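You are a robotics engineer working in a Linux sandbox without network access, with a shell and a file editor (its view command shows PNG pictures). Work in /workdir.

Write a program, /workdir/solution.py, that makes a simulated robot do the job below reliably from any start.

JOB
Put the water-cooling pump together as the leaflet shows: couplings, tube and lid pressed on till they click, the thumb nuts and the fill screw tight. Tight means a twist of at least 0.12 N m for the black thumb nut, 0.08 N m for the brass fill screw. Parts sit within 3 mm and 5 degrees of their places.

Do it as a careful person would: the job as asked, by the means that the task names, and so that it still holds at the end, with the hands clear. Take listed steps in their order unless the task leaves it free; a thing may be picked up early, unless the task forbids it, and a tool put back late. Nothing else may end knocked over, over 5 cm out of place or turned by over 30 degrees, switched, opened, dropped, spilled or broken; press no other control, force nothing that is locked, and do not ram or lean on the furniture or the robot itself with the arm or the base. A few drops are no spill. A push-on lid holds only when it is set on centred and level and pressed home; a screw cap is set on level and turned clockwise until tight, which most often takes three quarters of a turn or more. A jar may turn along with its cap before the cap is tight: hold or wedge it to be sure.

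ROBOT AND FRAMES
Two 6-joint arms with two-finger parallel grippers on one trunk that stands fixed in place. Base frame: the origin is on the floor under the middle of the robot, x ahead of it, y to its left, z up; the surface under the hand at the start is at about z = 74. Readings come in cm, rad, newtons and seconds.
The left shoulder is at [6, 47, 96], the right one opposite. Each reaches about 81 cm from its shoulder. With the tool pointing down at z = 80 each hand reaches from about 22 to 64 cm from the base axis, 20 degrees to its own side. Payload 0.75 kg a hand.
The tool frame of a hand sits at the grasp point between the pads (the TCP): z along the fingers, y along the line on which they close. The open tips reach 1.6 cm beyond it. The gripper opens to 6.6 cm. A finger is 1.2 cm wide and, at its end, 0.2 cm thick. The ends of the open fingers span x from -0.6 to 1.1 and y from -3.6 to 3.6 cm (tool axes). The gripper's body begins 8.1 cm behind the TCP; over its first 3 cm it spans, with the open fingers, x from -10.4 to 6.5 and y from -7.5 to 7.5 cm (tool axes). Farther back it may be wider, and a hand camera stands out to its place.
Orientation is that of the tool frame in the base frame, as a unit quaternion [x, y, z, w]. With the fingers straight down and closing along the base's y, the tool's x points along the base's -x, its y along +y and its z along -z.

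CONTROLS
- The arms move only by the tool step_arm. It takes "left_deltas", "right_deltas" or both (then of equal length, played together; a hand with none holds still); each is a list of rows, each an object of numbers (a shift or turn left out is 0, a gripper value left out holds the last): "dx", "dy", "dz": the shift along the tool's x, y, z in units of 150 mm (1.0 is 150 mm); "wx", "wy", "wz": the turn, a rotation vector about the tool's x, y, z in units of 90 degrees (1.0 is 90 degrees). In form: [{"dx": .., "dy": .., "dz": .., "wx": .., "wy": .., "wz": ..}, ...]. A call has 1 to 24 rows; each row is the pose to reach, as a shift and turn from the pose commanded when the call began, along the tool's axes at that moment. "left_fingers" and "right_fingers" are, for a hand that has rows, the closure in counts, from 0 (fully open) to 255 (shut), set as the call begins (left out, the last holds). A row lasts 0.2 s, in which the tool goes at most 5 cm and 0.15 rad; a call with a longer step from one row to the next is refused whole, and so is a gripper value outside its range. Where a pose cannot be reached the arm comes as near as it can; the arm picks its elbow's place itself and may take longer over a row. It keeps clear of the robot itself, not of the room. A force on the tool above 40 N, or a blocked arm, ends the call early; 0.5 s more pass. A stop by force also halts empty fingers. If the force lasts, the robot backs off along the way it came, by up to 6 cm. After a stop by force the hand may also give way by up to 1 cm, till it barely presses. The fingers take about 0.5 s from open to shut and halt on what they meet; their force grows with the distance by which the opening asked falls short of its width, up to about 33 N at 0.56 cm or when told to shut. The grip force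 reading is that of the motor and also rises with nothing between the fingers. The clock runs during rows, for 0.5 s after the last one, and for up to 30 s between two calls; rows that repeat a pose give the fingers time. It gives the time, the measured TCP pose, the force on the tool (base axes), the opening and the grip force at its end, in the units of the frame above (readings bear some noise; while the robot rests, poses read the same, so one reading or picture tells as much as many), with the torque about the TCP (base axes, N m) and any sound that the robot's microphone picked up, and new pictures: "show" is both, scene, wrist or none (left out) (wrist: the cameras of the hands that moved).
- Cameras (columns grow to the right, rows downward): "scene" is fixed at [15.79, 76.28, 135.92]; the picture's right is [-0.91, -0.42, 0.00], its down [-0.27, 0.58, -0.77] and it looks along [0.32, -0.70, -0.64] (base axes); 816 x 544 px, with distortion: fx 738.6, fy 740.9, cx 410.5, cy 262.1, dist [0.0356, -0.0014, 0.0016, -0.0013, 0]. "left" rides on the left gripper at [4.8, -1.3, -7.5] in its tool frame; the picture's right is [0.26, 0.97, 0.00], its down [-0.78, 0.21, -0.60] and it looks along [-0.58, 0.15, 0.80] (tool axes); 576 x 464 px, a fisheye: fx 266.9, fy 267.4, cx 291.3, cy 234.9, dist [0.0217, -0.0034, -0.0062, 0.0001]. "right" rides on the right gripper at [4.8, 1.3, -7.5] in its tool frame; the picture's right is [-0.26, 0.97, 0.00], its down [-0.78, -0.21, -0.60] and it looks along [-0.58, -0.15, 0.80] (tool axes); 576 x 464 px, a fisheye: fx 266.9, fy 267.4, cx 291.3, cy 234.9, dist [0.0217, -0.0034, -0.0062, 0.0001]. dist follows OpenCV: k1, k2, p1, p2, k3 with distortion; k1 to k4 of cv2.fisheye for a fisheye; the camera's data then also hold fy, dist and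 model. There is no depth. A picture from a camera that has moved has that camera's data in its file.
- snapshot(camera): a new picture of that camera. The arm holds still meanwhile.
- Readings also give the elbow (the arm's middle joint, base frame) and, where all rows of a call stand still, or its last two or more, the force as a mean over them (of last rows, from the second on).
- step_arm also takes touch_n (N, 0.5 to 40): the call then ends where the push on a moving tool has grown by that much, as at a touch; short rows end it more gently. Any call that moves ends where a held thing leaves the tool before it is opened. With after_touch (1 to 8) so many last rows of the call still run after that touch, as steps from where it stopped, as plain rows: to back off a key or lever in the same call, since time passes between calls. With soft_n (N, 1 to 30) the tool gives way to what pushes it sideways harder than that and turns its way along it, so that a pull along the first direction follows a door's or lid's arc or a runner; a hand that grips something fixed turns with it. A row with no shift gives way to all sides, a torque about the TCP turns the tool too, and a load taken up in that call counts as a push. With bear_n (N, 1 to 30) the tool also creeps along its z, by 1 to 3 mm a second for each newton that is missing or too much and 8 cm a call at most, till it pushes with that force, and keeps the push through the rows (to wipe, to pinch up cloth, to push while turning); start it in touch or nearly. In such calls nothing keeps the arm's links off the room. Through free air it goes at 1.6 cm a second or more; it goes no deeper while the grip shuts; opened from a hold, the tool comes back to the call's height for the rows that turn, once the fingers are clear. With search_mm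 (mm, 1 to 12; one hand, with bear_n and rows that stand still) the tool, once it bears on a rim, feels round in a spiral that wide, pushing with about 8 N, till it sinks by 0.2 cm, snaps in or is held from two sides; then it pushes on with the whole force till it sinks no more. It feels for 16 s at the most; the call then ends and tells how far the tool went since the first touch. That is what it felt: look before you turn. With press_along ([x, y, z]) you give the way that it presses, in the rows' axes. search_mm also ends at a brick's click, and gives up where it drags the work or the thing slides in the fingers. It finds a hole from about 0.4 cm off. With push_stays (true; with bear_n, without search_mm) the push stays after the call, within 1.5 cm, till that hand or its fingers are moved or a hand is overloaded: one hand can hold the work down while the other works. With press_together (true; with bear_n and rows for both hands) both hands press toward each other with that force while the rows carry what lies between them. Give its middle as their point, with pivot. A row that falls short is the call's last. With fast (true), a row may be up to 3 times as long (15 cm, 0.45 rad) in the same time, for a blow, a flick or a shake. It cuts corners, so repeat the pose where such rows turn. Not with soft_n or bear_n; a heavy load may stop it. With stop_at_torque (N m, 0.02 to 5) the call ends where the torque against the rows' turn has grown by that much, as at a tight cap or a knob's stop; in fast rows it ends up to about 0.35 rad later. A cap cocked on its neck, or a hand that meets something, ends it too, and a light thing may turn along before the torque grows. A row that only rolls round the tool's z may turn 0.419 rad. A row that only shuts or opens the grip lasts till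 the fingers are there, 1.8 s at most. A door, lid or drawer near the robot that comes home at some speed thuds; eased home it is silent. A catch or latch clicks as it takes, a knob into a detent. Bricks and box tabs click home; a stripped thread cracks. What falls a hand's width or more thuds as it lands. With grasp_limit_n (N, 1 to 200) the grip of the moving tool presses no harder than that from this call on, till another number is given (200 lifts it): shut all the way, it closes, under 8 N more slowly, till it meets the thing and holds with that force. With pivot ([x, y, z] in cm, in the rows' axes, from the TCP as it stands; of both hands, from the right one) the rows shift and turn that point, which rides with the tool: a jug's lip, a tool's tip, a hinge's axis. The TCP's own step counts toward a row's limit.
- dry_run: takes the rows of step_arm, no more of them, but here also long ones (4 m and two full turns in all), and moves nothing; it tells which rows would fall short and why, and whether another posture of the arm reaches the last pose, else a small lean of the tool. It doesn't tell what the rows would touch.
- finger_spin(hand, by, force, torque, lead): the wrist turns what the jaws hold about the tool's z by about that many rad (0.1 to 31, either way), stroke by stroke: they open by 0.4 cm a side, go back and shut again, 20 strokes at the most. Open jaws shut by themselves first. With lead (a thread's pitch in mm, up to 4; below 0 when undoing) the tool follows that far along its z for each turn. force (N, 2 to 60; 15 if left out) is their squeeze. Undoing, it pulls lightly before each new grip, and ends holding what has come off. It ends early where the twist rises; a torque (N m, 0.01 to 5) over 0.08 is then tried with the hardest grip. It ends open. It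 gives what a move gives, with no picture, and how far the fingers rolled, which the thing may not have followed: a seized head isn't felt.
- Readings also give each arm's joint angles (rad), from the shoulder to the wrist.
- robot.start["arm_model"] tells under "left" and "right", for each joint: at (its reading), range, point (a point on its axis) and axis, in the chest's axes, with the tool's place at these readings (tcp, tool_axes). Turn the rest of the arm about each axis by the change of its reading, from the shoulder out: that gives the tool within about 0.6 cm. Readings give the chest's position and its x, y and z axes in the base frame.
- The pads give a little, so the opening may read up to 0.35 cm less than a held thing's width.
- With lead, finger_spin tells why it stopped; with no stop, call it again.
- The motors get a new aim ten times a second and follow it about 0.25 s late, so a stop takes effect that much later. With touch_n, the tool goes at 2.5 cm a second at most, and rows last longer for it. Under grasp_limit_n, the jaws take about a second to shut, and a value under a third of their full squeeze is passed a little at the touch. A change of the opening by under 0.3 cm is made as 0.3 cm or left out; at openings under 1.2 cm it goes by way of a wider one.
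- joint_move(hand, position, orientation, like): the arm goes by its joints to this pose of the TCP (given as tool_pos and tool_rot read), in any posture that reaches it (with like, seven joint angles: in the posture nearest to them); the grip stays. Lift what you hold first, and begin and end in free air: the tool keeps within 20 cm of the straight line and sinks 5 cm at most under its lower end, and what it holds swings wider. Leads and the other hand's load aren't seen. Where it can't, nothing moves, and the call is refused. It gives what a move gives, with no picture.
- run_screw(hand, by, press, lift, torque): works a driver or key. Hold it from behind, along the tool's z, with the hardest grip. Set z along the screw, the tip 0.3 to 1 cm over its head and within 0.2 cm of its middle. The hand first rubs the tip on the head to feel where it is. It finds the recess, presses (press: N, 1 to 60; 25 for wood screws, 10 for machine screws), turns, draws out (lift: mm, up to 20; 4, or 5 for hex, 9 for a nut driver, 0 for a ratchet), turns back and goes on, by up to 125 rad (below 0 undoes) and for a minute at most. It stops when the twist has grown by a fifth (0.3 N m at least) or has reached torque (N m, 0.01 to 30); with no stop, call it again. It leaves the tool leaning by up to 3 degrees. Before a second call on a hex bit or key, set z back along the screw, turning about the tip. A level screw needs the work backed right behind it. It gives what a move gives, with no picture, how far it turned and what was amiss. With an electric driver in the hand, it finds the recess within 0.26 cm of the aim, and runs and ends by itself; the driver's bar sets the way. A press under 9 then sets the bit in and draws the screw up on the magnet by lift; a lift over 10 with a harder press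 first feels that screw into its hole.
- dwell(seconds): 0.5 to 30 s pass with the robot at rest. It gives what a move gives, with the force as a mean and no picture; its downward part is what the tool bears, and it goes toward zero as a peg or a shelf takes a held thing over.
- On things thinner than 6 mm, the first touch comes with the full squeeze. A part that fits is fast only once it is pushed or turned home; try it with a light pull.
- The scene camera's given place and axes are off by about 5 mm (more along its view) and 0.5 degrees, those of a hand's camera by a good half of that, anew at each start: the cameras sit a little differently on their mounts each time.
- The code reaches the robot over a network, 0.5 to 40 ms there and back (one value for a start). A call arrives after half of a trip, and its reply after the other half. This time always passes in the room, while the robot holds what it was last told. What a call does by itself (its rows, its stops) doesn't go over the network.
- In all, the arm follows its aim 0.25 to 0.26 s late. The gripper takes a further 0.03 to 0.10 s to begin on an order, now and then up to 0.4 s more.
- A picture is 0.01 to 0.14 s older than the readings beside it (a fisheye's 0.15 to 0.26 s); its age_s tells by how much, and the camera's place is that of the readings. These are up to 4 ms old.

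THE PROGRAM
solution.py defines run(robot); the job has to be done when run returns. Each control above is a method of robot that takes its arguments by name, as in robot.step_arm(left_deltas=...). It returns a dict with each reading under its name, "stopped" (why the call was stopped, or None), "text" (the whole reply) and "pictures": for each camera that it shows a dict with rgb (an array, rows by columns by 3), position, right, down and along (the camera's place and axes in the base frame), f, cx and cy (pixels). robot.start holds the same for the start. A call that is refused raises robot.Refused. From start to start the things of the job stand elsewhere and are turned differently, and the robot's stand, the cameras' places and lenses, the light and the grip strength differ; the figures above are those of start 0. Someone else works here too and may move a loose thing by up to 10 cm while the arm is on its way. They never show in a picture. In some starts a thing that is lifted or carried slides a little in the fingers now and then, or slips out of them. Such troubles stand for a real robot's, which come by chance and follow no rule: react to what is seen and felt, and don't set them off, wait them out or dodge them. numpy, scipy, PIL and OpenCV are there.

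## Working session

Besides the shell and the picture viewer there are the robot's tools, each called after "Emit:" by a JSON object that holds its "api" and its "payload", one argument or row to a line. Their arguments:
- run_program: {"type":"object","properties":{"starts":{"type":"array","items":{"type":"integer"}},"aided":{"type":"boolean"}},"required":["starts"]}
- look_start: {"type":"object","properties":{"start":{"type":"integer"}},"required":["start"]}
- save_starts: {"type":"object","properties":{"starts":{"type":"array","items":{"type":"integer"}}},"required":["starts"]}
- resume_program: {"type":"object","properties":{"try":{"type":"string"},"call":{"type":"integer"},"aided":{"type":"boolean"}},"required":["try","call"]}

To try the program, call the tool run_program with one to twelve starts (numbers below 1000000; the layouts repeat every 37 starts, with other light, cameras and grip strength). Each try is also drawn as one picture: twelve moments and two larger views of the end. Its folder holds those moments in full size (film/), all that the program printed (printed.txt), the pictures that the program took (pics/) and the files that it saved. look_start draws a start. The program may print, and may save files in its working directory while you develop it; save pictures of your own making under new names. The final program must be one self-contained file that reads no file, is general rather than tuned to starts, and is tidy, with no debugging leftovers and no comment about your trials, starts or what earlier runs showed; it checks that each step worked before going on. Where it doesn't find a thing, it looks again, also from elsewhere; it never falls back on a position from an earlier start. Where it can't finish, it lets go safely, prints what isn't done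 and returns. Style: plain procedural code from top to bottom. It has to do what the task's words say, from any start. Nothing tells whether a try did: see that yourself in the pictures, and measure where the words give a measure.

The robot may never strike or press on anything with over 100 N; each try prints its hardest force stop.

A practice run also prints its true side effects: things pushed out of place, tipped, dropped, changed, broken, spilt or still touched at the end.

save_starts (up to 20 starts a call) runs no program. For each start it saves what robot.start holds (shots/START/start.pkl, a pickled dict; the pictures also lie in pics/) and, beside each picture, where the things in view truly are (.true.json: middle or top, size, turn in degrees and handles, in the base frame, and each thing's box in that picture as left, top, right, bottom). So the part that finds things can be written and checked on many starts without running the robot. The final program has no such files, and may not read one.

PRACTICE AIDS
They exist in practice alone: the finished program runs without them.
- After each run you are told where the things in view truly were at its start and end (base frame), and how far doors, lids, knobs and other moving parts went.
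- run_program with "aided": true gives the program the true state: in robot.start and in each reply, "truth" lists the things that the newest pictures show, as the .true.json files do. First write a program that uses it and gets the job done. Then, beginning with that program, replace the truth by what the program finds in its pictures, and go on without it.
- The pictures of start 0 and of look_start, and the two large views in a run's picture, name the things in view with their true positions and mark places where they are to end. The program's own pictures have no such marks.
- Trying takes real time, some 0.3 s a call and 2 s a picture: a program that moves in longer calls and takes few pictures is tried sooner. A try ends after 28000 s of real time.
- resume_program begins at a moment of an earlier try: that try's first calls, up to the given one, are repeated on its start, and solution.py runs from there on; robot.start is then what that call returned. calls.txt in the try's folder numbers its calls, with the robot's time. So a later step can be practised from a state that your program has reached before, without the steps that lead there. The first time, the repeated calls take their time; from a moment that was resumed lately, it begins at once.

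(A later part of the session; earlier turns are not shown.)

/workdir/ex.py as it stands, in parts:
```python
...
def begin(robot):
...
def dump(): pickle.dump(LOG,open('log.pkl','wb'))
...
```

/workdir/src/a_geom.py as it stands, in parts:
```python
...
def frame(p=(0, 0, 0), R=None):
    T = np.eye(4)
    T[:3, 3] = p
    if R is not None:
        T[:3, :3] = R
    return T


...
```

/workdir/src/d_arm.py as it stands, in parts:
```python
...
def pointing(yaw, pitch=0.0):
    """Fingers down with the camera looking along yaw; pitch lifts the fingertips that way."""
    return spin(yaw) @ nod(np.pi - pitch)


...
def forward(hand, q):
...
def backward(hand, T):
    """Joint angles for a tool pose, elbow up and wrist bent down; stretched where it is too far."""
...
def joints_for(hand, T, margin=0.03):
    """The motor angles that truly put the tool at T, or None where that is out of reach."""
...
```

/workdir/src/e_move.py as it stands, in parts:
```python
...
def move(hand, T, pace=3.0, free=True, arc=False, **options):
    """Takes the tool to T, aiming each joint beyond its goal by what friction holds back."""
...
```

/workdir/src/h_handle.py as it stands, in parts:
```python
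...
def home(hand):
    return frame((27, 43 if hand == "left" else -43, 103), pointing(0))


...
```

Emit:
{"api": "resume_program", "payload": {
  "try": "023_start7",
  "call": 31,
  "aided": true
}}

```text
start 7: the program crashed; ended at 93 s after 10 calls; force stops 0; side effects: none; picture: runs/024_start7/film.png
truly, at the start (base frame, cm): pump body middle [38.3, 10.3, 77.4], turned 89.0 degrees; orange impeller middle [49.9, 17.0, 75.1], turned -111.0 degrees; red seal ring middle [30.0, 24.7, 75.5], turned -101.0 degrees; white pump top middle [46.2, 29.2, 75.6], turned -127.0 degrees; blue strainer middle [37.2, -2.6, 76.8], turned -43.0 degrees; black thumb nut middle [44.6, -4.9, 74.7], turned -29.0 degrees; black thumb nut middle [24.0, -20.9, 74.7], turned -111.0 degrees; black thumb nut middle [28.2, -22.2, 74.7], turned -148.0 degrees; black thumb nut middle [25.1, 5.6, 74.7], turned 46.0 degrees; chrome hose coupling middle [46.4, -10.1, 74.9], turned -79.0 degrees; chrome hose coupling middle [49.8, 9.0, 74.9], turned 176.0 degrees; clear reservoir tube middle [25.2, -12.3, 76.3], turned 167.0 degrees; black reservoir lid middle [28.3, -28.5, 75.0], turned -119.0 degrees; brass fill screw middle [44.5, -17.4, 75.0], turned -13.0 degrees; fitting holder middle [36.6, -18.0, 74.7], turned -90.0 degrees; seal holder middle [30.0, 24.7, 74.9], turned -101.0 degrees
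truly, at the end (base frame, cm): pump body middle [38.3, 10.3, 77.4], turned 89.0 degrees; orange impeller middle [49.9, 17.0, 75.1], turned -111.0 degrees; red seal ring middle [30.0, 24.7, 75.5], turned -101.0 degrees; white pump top middle [46.2, 29.2, 75.6], turned -127.0 degrees; blue strainer middle [37.2, -2.6, 76.8], turned -43.0 degrees; black thumb nut middle [44.6, -4.9, 74.7], turned -29.0 degrees; black thumb nut middle [24.0, -20.9, 74.7], turned -111.0 degrees; black thumb nut middle [28.2, -22.2, 74.7], turned -148.0 degrees; black thumb nut middle [25.1, 5.6, 74.7], turned 46.0 degrees; chrome hose coupling middle [49.8, 9.0, 74.9], turned 176.0 degrees; clear reservoir tube middle [25.2, -12.3, 76.3], turned 167.0 degrees; black reservoir lid middle [28.3, -28.5, 75.0], turned -119.0 degrees; brass fill screw middle [44.5, -17.4, 75.0], turned -13.0 degrees; seal holder middle [30.0, 24.7, 74.9], turned -101.0 degrees; fitting holder middle [36.6, -18.0, 74.7], turned -90.0 degrees; four-pin power lead middle [49.5, 65.7, 74.3]
/workdir/ck/76.3_27.80.pkl
  31 [29.  6. 74.] ['nut 4']
  31 pump left 0 [29.  6. 74.] ['nut 4'] 5.08
  31 relay nut 4 right [25.14  5.74 75.85] 0 0 [ 47. -30.  74.]
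  34 check nut 4 0.83 61 [-0.32  0.28  0.07 -0.    0.   -0.07]
   > 39 step_arm ["right hand out of reach, approached as far as the arm can: row 1 (row 1: the arm would meet the robot's body; short by 0.5 cm and "]
Traceback (most recent call last):
  File "solution.py", line 6, in run
    plan=pump_plans(True)[0];note(plan['place'][:3,3],plan['blockers']);place_pump(True);rel(['body']);print(TRUTH['b'],THINGS['body'][:3,3]);checkpoint('moved')
                                                                        ~~~~~~~~~~^^^^^^
  File "/workdir/src/h_handle.py", line 275, in place_pump
    relay(plan["blockers"][0], swept)
    ~~~~~^^^^^^^^^^^^^^^^^^^^^^^^^^^^
  File "/workdir/src/h_handle.py", line 229, in relay
    take(name, plan)
    ~~~~^^^^^^^^^^^^
  File "/workdir/src/h_handle.py", line 172, in take
    grasp_at(name, plan)
    ~~~~~~~~^^^^^^^^^^^^
  File "/workdir/src/h_handle.py", line 164, in grasp_at
    miss = settle(hand, T, 0.12)
  File "/workdir/src/h_handle.py", line 15, in settle
    move(hand, T, 1.2)
    ~~~~^^^^^^^^^^^^^^
  File "/workdir/src/e_move.py", line 77, in move
    reply = play(hand, aims + [aims[-1], q - SAG if free else aims[-1]], **options)
  File "/workdir/ex.py", line 167, in play
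    r=_play(h,aims,**o);LOG.append((h,ARM[h]['q'].copy(),ARM[h]['aim'].copy(),r[h+'_wrist_force'],r[h+'_moment'],ARM[h]['held']));return r
  File "/workdir/src/e_move.py", line 55, in play
    raise Mishap(reply["stopped"] or "a pose is out of reach")
dv.Mishap: a pose is out of reach
```

```bash
cd /workdir && cat $(ls -d runs/* | tail -1)/printed.txt | cut -c1-170 | head -50
```

```text
/workdir/ck/76.3_27.80.pkl
  31 [29.  6. 74.] ['nut 4']
  31 pump left 0 [29.  6. 74.] ['nut 4'] 5.08
  31 relay nut 4 right [25.14  5.74 75.85] 0 0 [ 47. -30.  74.]
  34 check nut 4 0.83 61 [-0.32  0.28  0.07 -0.    0.   -0.07]
   > 39 step_arm ["right hand out of reach, approached as far as the arm can: row 1 (row 1: the arm would meet the robot's body; short by 0.5 cm and "]
Traceback (most recent call last):
  File "solution.py", line 6, in run
    plan=pump_plans(True)[0];note(plan['place'][:3,3],plan['blockers']);place_pump(True);rel(['body']);print(TRUTH['b'],THINGS['body'][:3,3]);checkpoint('moved')
                                                                        ~~~~~~~~~~^^^^^^
  File "/workdir/src/h_handle.py", line 275, in place_pump
    relay(plan["blockers"][0], swept)
    ~~~~~^^^^^^^^^^^^^^^^^^^^^^^^^^^^
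  File "/workdir/src/h_handle.py", line 229, in relay
    take(name, plan)
    ~~~~^^^^^^^^^^^^
  File "/workdir/src/h_handle.py", line 172, in take
    grasp_at(name, plan)
    ~~~~~~~~^^^^^^^^^^^^
  File "/workdir/src/h_handle.py", line 164, in grasp_at
    miss = settle(hand, T, 0.12)
  File "/workdir/src/h_handle.py", line 15, in settle
    move(hand, T, 1.2)
    ~~~~^^^^^^^^^^^^^^
  File "/workdir/src/e_move.py", line 77, in move
    reply = play(hand, aims + [aims[-1], q - SAG if free else aims[-1]], **options)
  File "/workdir/ex.py", line 167, in play
    r=_play(h,aims,**o);LOG.append((h,ARM[h]['q'].copy(),ARM[h]['aim'].copy(),r[h+'_wrist_force'],r[h+'_moment'],ARM[h]['held']));return r
  File "/workdir/src/e_move.py", line 55, in play
    raise Mishap(reply["stopped"] or "a pose is out of reach")
dv.Mishap: a pose is out of reach
```

```bash
cd /workdir && cat runs/017_start2/printed.txt | cut -c1-600 | head -40; cat > solution.py <<'EOF'
import sys,re; sys.path.insert(0,'/workdir')
from ex import *
def run(robot):
    begin(robot);out=[];rng=np.random.default_rng(0)
    for h in HANDS:
        a=ARM[h];s=1 if h=='left' else -1
        move(h,frame((32,20*s,92),pointing(0)));base=forward(h,a['aim'])
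        for i in range(260):
            y=s*rng.uniform(-12,45);z=rng.choice([75.2,76,78,81,85]);yaw=rng.uniform(-np.pi,np.pi);p=rng.choice([0,0,0,-38,20,50])*DEG
            R=pointing(yaw,p);xs=np.arange(36,16,-1.);Q=[backward(h,frame((x,y,z),R)) for x in xs]
            ok=[joints_for(h,forward(h,q+a['zero'])) is not None for q in Q]
            if not any(ok): continue
            Q=[q for q,o in zip(Q,ok) if o];xs=xs[ok]
            if np.abs(np.diff(Q,axis=0)).max(initial=0)>1: continue
            pre=list(np.linspace(a['aim'],Q[0],5)[1:-1])
            try: t=robot.dry_run(**{h+'_deltas':[row(base,forward(h,q)) for q in pre+Q]})['text']
            except robot.Refused as e: print('ref',e);continue
            out.append((h,xs,y,z,yaw,p,t))
        move(h,home(h))
    pickle.dump(out,open('probe.pkl','wb'))
    for o in out[:8]: print(o[2:6],o[6][:500])
EOF
```

```text
left mount 1.0
right mount 0.9408545198509811
left hand would fall short: row 8, 9, 10, 11, 12, 13, 14, 15, 16, 17 (row 8: the arm would meet the robot's body; short by 0.9 cm and 0.0 rad; no clear posture reaches the last pose from here) dict_keys(['stopped', 'text', 'left hand would fall short', 'truth', 'pictures'])
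y-3 z75.9:    22b   23b   23b   23b   23b   23b   19b
y-3 z80:    18b   22b   22b   22b   22b   22b   18b
y-3 z86:     0     0     0     0     0     0     0 
y20 z75.9:    22b   23b   24b   23b   23b   23b   19b
y20 z80:    18b   22b   22b   22b   22b   22b   19b
y20 z86:     0     0     0     0     0     0     0 
y40 z75.9:    22b   23b   24b   23b   24b   23b   26b
y40 z80:    19b   22b   22b   22b   22b   22b   24b
y40 z86:    17b   20b   20b   15b   20b   20b   17b
```

Emit:
{"api": "resume_program", "payload": {
  "try": "023_start7",
  "call": 31,
  "aided": true
}}

```text
start 7: the program ran to its end; ended at 104 s after 468 calls; force stops 0; side effects: none; picture: runs/025_start7/film.png
truly, at the start (base frame, cm): pump body middle [38.3, 10.3, 77.4], turned 89.0 degrees; orange impeller middle [49.9, 17.0, 75.1], turned -111.0 degrees; red seal ring middle [30.0, 24.7, 75.5], turned -101.0 degrees; white pump top middle [46.2, 29.2, 75.6], turned -127.0 degrees; blue strainer middle [37.2, -2.6, 76.8], turned -43.0 degrees; black thumb nut middle [44.6, -4.9, 74.7], turned -29.0 degrees; black thumb nut middle [24.0, -20.9, 74.7], turned -111.0 degrees; black thumb nut middle [28.2, -22.2, 74.7], turned -148.0 degrees; black thumb nut middle [25.1, 5.6, 74.7], turned 46.0 degrees; chrome hose coupling middle [46.4, -10.1, 74.9], turned -79.0 degrees; chrome hose coupling middle [49.8, 9.0, 74.9], turned 176.0 degrees; clear reservoir tube middle [25.2, -12.3, 76.3], turned 167.0 degrees; black reservoir lid middle [28.3, -28.5, 75.0], turned -119.0 degrees; brass fill screw middle [44.5, -17.4, 75.0], turned -13.0 degrees; fitting holder middle [36.6, -18.0, 74.7], turned -90.0 degrees; seal holder middle [30.0, 24.7, 74.9], turned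 -101.0 degrees
truly, at the end (base frame, cm): pump body middle [38.3, 10.3, 77.4], turned 89.0 degrees; orange impeller middle [49.9, 17.0, 75.1], turned -111.0 degrees; red seal ring middle [30.0, 24.7, 75.5], turned -101.0 degrees; white pump top middle [46.2, 29.2, 75.6], turned -127.0 degrees; blue strainer middle [37.2, -2.6, 76.8], turned -43.0 degrees; black thumb nut middle [44.6, -4.9, 74.7], turned -29.0 degrees; black thumb nut middle [24.0, -20.9, 74.7], turned -111.0 degrees; black thumb nut middle [28.2, -22.2, 74.7], turned -148.0 degrees; black thumb nut middle [25.1, 5.6, 74.7], turned 46.0 degrees; chrome hose coupling middle [46.4, -10.1, 74.9], turned -79.0 degrees; chrome hose coupling middle [49.8, 9.0, 74.9], turned 176.0 degrees; clear reservoir tube middle [25.2, -12.3, 76.3], turned 167.0 degrees; black reservoir lid middle [28.3, -28.5, 75.0], turned -119.0 degrees; brass fill screw middle [44.5, -17.4, 75.0], turned -13.0 degrees; key switch middle [34.7, -46.9, 75.5], turned -90.0 degrees; key switch middle [34.7, -50.5, 75.5], turned -90.0 degrees
/workdir/ck/76.3_27.80.pkl
(24.306816177322894, np.float64(78.0), -2.8841484100105235, np.float64(0.0)) left hand would fall short: row 19, 20, 21, 22, 23 (row 19: the arm would meet the robot's body; short by 0.5 cm and 0.0 rad; no clear posture reaches the last pose from here)
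(22.57823921872925, np.float64(85.0), 0.27410390540137985, np.float64(0.3490658503988659)) left hand would fall short: row 22, 23 (row 22: the arm would meet the robot's body; short by 0.6 cm and 0.0 rad; no clear posture reaches the last pose from here; it does with the tool turned by [0.244, 0.07, 0.087] rad about the base axes)
(41.299128155902785, np.float64(76.0), -3.1243861495570098, np.float64(0.3490658503988659)) left hand would fall short: row 19, 20, 21, 22 (row 19: the arm would meet the robot's body; short by 1.2 cm and 0.0 rad; no clear posture reaches the last pose from here; it does with the tool turned by [0.0, 0.262, 0.0] rad about the base axes)
(36.872043765491455, np.float64(78.0), 1.4429677267223928, np.float64(0.0)) left hand would fall short: row 17, 18 (row 17: the arm would meet the robot's body; short by 0.6 cm and 0.0 rad; no clear posture reaches the last pose from here; it does with the tool turned by [-0.314, 0.419, 0.0] rad about the base axes)
(-1.9876296256541366, np.float64(75.2), 0.2605085298868297, np.float64(0.8726646259971648)) left hand would fall short: row 9, 10, 11, 12, 13, 14, 15, 16, 17, 18, 19, 20, 21, 22, 23 (row 9: the arm would meet the robot's body; short by 0.4 cm and 0.0 rad; no clear posture reaches the last pose from here)
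(5.083577760630934, np.float64(78.0), -2.9636549119444626, np.float64(0.0)) left hand would fall short: row 20, 21, 22, 23 (row 20: the arm would meet the robot's body; short by 1.0 cm and 0.0 rad; no clear posture reaches the last pose from here)
(-4.915853239524855, np.float64(75.2), 0.9248189764942678, np.float64(0.3490658503988659)) left hand would fall short: row 4, 5, 6, 7, 8, 9, 10, 11 (row 4: the arm would meet the robot's body; short by 2.0 cm and 0.07 rad; no clear posture reaches the last pose from here)
(23.076951354431472, np.float64(81.0), 3.124062163134476, np.float64(0.0)) left hand would fall short: row 4, 5, 6, 7, 8, 9, 10, 11, 12, 13, 14, 15, 16, 17, 18, 19, 20, 21, 22, 23 (row 4: joint 6 at its end (1 is at the shoulder); short by 0.4 cm and 0.75 rad; no clear posture reaches the last pose from here)
```

```bash
cd /workdir; ls; wc -l src/*.py
```

```text
E.pkl
__pycache__
an1.py
an10.py
an11.py
an12.py
an13.py
an14.py
an15.py
an16.py
an17.py
an18.py
an19.py
an2.py
an20.py
an3.py
an4.py
an5.py
an6.py
an7.py
an8.py
an9.py
arms.pkl
cal.pkl
cal0.pkl
cal1.pkl
ck
dev.py
dv.py
ex.py
exp1.py
exp2.py
lay.py
pics
pl.py
runs
sh.py
shots
solution.py
src
st.py
start0
v
   86 src/a_geom.py
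   73 src/b_models.py
  323 src/c_vision.py
  137 src/d_arm.py
   80 src/e_move.py
   81 src/f_see.py
  356 src/g_plan.py
  277 src/h_handle.py
   49 src/i_job.py
 1462 total
```

```bash
cd /workdir; cat src/a_geom.py src/b_models.py
```

```text
import functools
import itertools
import re

import cv2
import numpy as np
from scipy.spatial.transform import Rotation

cv2.setNumThreads(1)

X, Y, Z = np.eye(3)
DEG = np.pi / 180


# ---------------------------------------------------------------- geometry

def norm(v):
    return float(np.linalg.norm(v))


def unit(v):
    return v / (np.linalg.norm(v, axis=-1, keepdims=True) + 1e-12)


def rot(w):
    return cv2.Rodrigues(np.asarray(w, float))[0]


def rotvec(R):
    return Rotation.from_matrix(R).as_rotvec()


def frame(p=(0, 0, 0), R=None):
    T = np.eye(4)
    T[:3, 3] = p
    if R is not None:
        T[:3, :3] = R
    return T


def inv(T):
    return frame(-T[:3, :3].T @ T[:3, 3], T[:3, :3].T)


def at(T, points):
    return np.asarray(points, float) @ T[:3, :3].T + T[:3, 3]


def shifted(T, d):
    return frame(T[:3, 3] + d, T[:3, :3])


def twisted(T, twist, centre):
    """T turned by twist[3:] about centre, then shifted by twist[:3]."""
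    R = rot(twist[3:])
    return frame(centre + twist[:3] + R @ (T[:3, 3] - centre), R @ T[:3, :3])


def gap(A, B):
    """Shift and turn that lead from pose A to pose B."""
    return np.r_[B[:3, 3] - A[:3, 3], rotvec(B[:3, :3] @ A[:3, :3].T)]


def align(a, b):
    """The smallest rotation that turns direction a into b."""
    axis = np.cross(a, b)
    if norm(axis) < 1e-9 and a @ b < 0:
        return rot(unit(np.cross(a, X if abs(a[0]) < 0.9 else Y)) * np.pi)
    return rot(unit(axis) * np.arctan2(norm(axis), a @ b))


def heading(v):
    return float(np.arctan2(v[1], v[0]))


def way(angle):
    return np.array([np.cos(angle), np.sin(angle), 0.0])


def wrap(angle):
    return (angle + np.pi) % (2 * np.pi) - np.pi


def angle_between(a, b):
    return float(np.arctan2(norm(np.cross(a, b)), a @ b))


# ---------------------------------------------------------------- the parts (cm, z up, foot at z = 0)

MAT = np.array([84.0, 128, 102])
# Colour facing up, colour facing sideways, and how much of the brightness is mere reflection.
LOOKS = {
    "black": (50, 48, 54, 20, 27, 24, 0),
    "hole": (14, 14, 15, 14, 14, 15, 0),
    "pit": (85, 87, 85, 85, 87, 85, 0),
    "white": (192, 192, 192, 128, 140, 132, 0),
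    "steel": (165, 165, 168, 84, 128, 102, 0.5),
    "bright": (170, 170, 172, 50, 52, 52, 0),
    "chrome": (150, 150, 152, 115, 125, 120, 1),
    "brass": (165, 132, 55, 80, 88, 30, 0.6),
    "orange": (195, 115, 45, 110, 68, 18, 0),
    "brown": (70, 40, 12, 70, 40, 12, 0),
    "red": (160, 48, 42, 105, 32, 28, 0),
    "blue": (52, 92, 165, 30, 62, 108, 0),
    "mesh": (70, 88, 85, 62, 80, 75, 0),
    "clear": (120, 140, 143, 112, 135, 136, 0.3),
    "pink": (160, 105, 125, 105, 70, 80, 0),
}


def box(length, width, z0, z1, look):
    half = np.array([length / 2, width / 2, 0])
    return {"low": -half + z0 * Z, "high": half + z1 * Z, "look": look}


def drum(diameter, z0, z1, look, xy=(0, 0), bore=0.0):
    return {"r": diameter / 2, "bore": bore / 2, "z": (z0, z1), "xy": np.array(xy, float), "look": look}


def spot(diameter, z, look, xy=(0, 0)):
    return drum(diameter, z, z, look, xy)


STUDS = [(6.1, 1.9), (-6.1, -1.9), (6.1, -1.9), (-6.1, 1.9)]
PORTS = [(3.0, 1.5), (3.0, -1.5)]
WELL = (-1.8, 0.0)
SHAPES = {
    "body": [box(15.92, 8.7, 0.52, 0.53, "steel"), box(14, 5.6, 0.53, 4.05, "black"),
             drum(4.13, 4.05, 4.48, "bright", WELL, 3.53)] + [drum(0.45, 4.05, 6.9, "chrome", xy) for xy in STUDS],
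    "top": [box(14, 5.6, 0, 2.19, "white"), drum(3.77, 2.19, 3.2, "white", WELL), spot(1.67, 3.201, "pit", WELL),
            drum(3.9, 2.39, 2.67, "red", WELL)] + [spot(0.62, 2.191, "hole", xy) for xy in STUDS]
           + [spot(1.08, 2.191, "pit", xy) for xy in PORTS],
    "impeller": [drum(2.79, 0, 1.35, "black"), drum(3.43, 1.35, 2.33, "orange"), spot(1.14, 2.331, "brown")],
    "ring": [drum(4.93, 0, 0.37, "red", bore=4.18)],
    "nut": [drum(1.58, 0, 1.39, "black")],
    "coupling": [drum(0.93, 0, 0.81, "chrome"), drum(1.76, 0.81, 2.01, "chrome"), drum(1.08, 2.01, 3.5, "chrome")],
    "strainer": [drum(1.6, 0, 1.28, "blue"), drum(1.55, 1.28, 4.98, "mesh"), drum(1.6, 4.98, 5.55, "blue")],
    "tube": [drum(4.85, 0, 1.25, "black", bore=3.8), drum(4.3, 1.25, 9.0, "clear", bore=3.8)],
    "lid": [drum(3.7, 0, 0.87, "black", bore=1.32), drum(4.89, 0.87, 2.15, "black", bore=1.32)],
    "screw": [drum(1.2, 0, 0.76, "brass"), drum(2.13, 0.76, 2.0, "brass")],
    "seal holder": [box(6.8, 6.8, 0, 0.4, "pink"), box(1.6, 6.8, 0.4, 1.28, "pink"), drum(1.6, 1.28, 1.8, "pink")],
    "fitting holder": [box(19, 4, 0, 0.36, "pink")] + [
        drum(outer, 0.36, 1.31, "pink", (x, 0), inner)
        for x, outer, inner in ((-7.27, 1.92, 1.05), (-2.42, 1.92, 1.09), (2.43, 2.54, 1.72), (7.27, 2.13, 1.29))],
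}

# The finger on the tool's +y side, with y counted from its pad.
FINGER_LINES = [((0.835, 0, 1.6), (-0.13, 0, 1.6), 8, 0.12, 0.85),
                ((-0.13, 0, 1.6), (-2.396, 0.61, -4.8), 16, 0.03, 0.7),
                ((0.835, 0.23, 1.6), (1.828, 2.21, -3.2), 16, 0.03, 0.7)]
FINGER_BODIES = [[(0.835, 0, 1.6), (-0.13, 0, 1.6), (0.835, 0.23, 1.6), (-0.13, 0.23, 1.6), (1.9, 0.5, -3.4),
                  (1.9, 2.25, -3.3), (-2.36, 0.61, -4.8), (-2.36, 2.6, -4.8)],
                 [(x, y, z) for y in (0.6, 2.6) for x, z in ((1.9, -3.4), (2.65, -4.0), (2.85, -4.8), (1, -5))],
                 [(x, y, z) for y in (0.6, 3.0) for x, z in ((2.4, -5.2), (2.4, -7.5), (-2.3, -7.5), (-2.3, -4.8))]]

# Per joint (rad): the sag under gravity, the lag from friction, and errors too small to correct.
SAG = np.array([0, 7.5, -4.5, 0, 3, 0]) / 1000
FRICTION = np.array([5.5, 12, 8.5, 4, 4, 4.5]) / 1000
SLACK = np.array([0.8, 1.2, 1.8, 2, 2, 4]) / 1000
```

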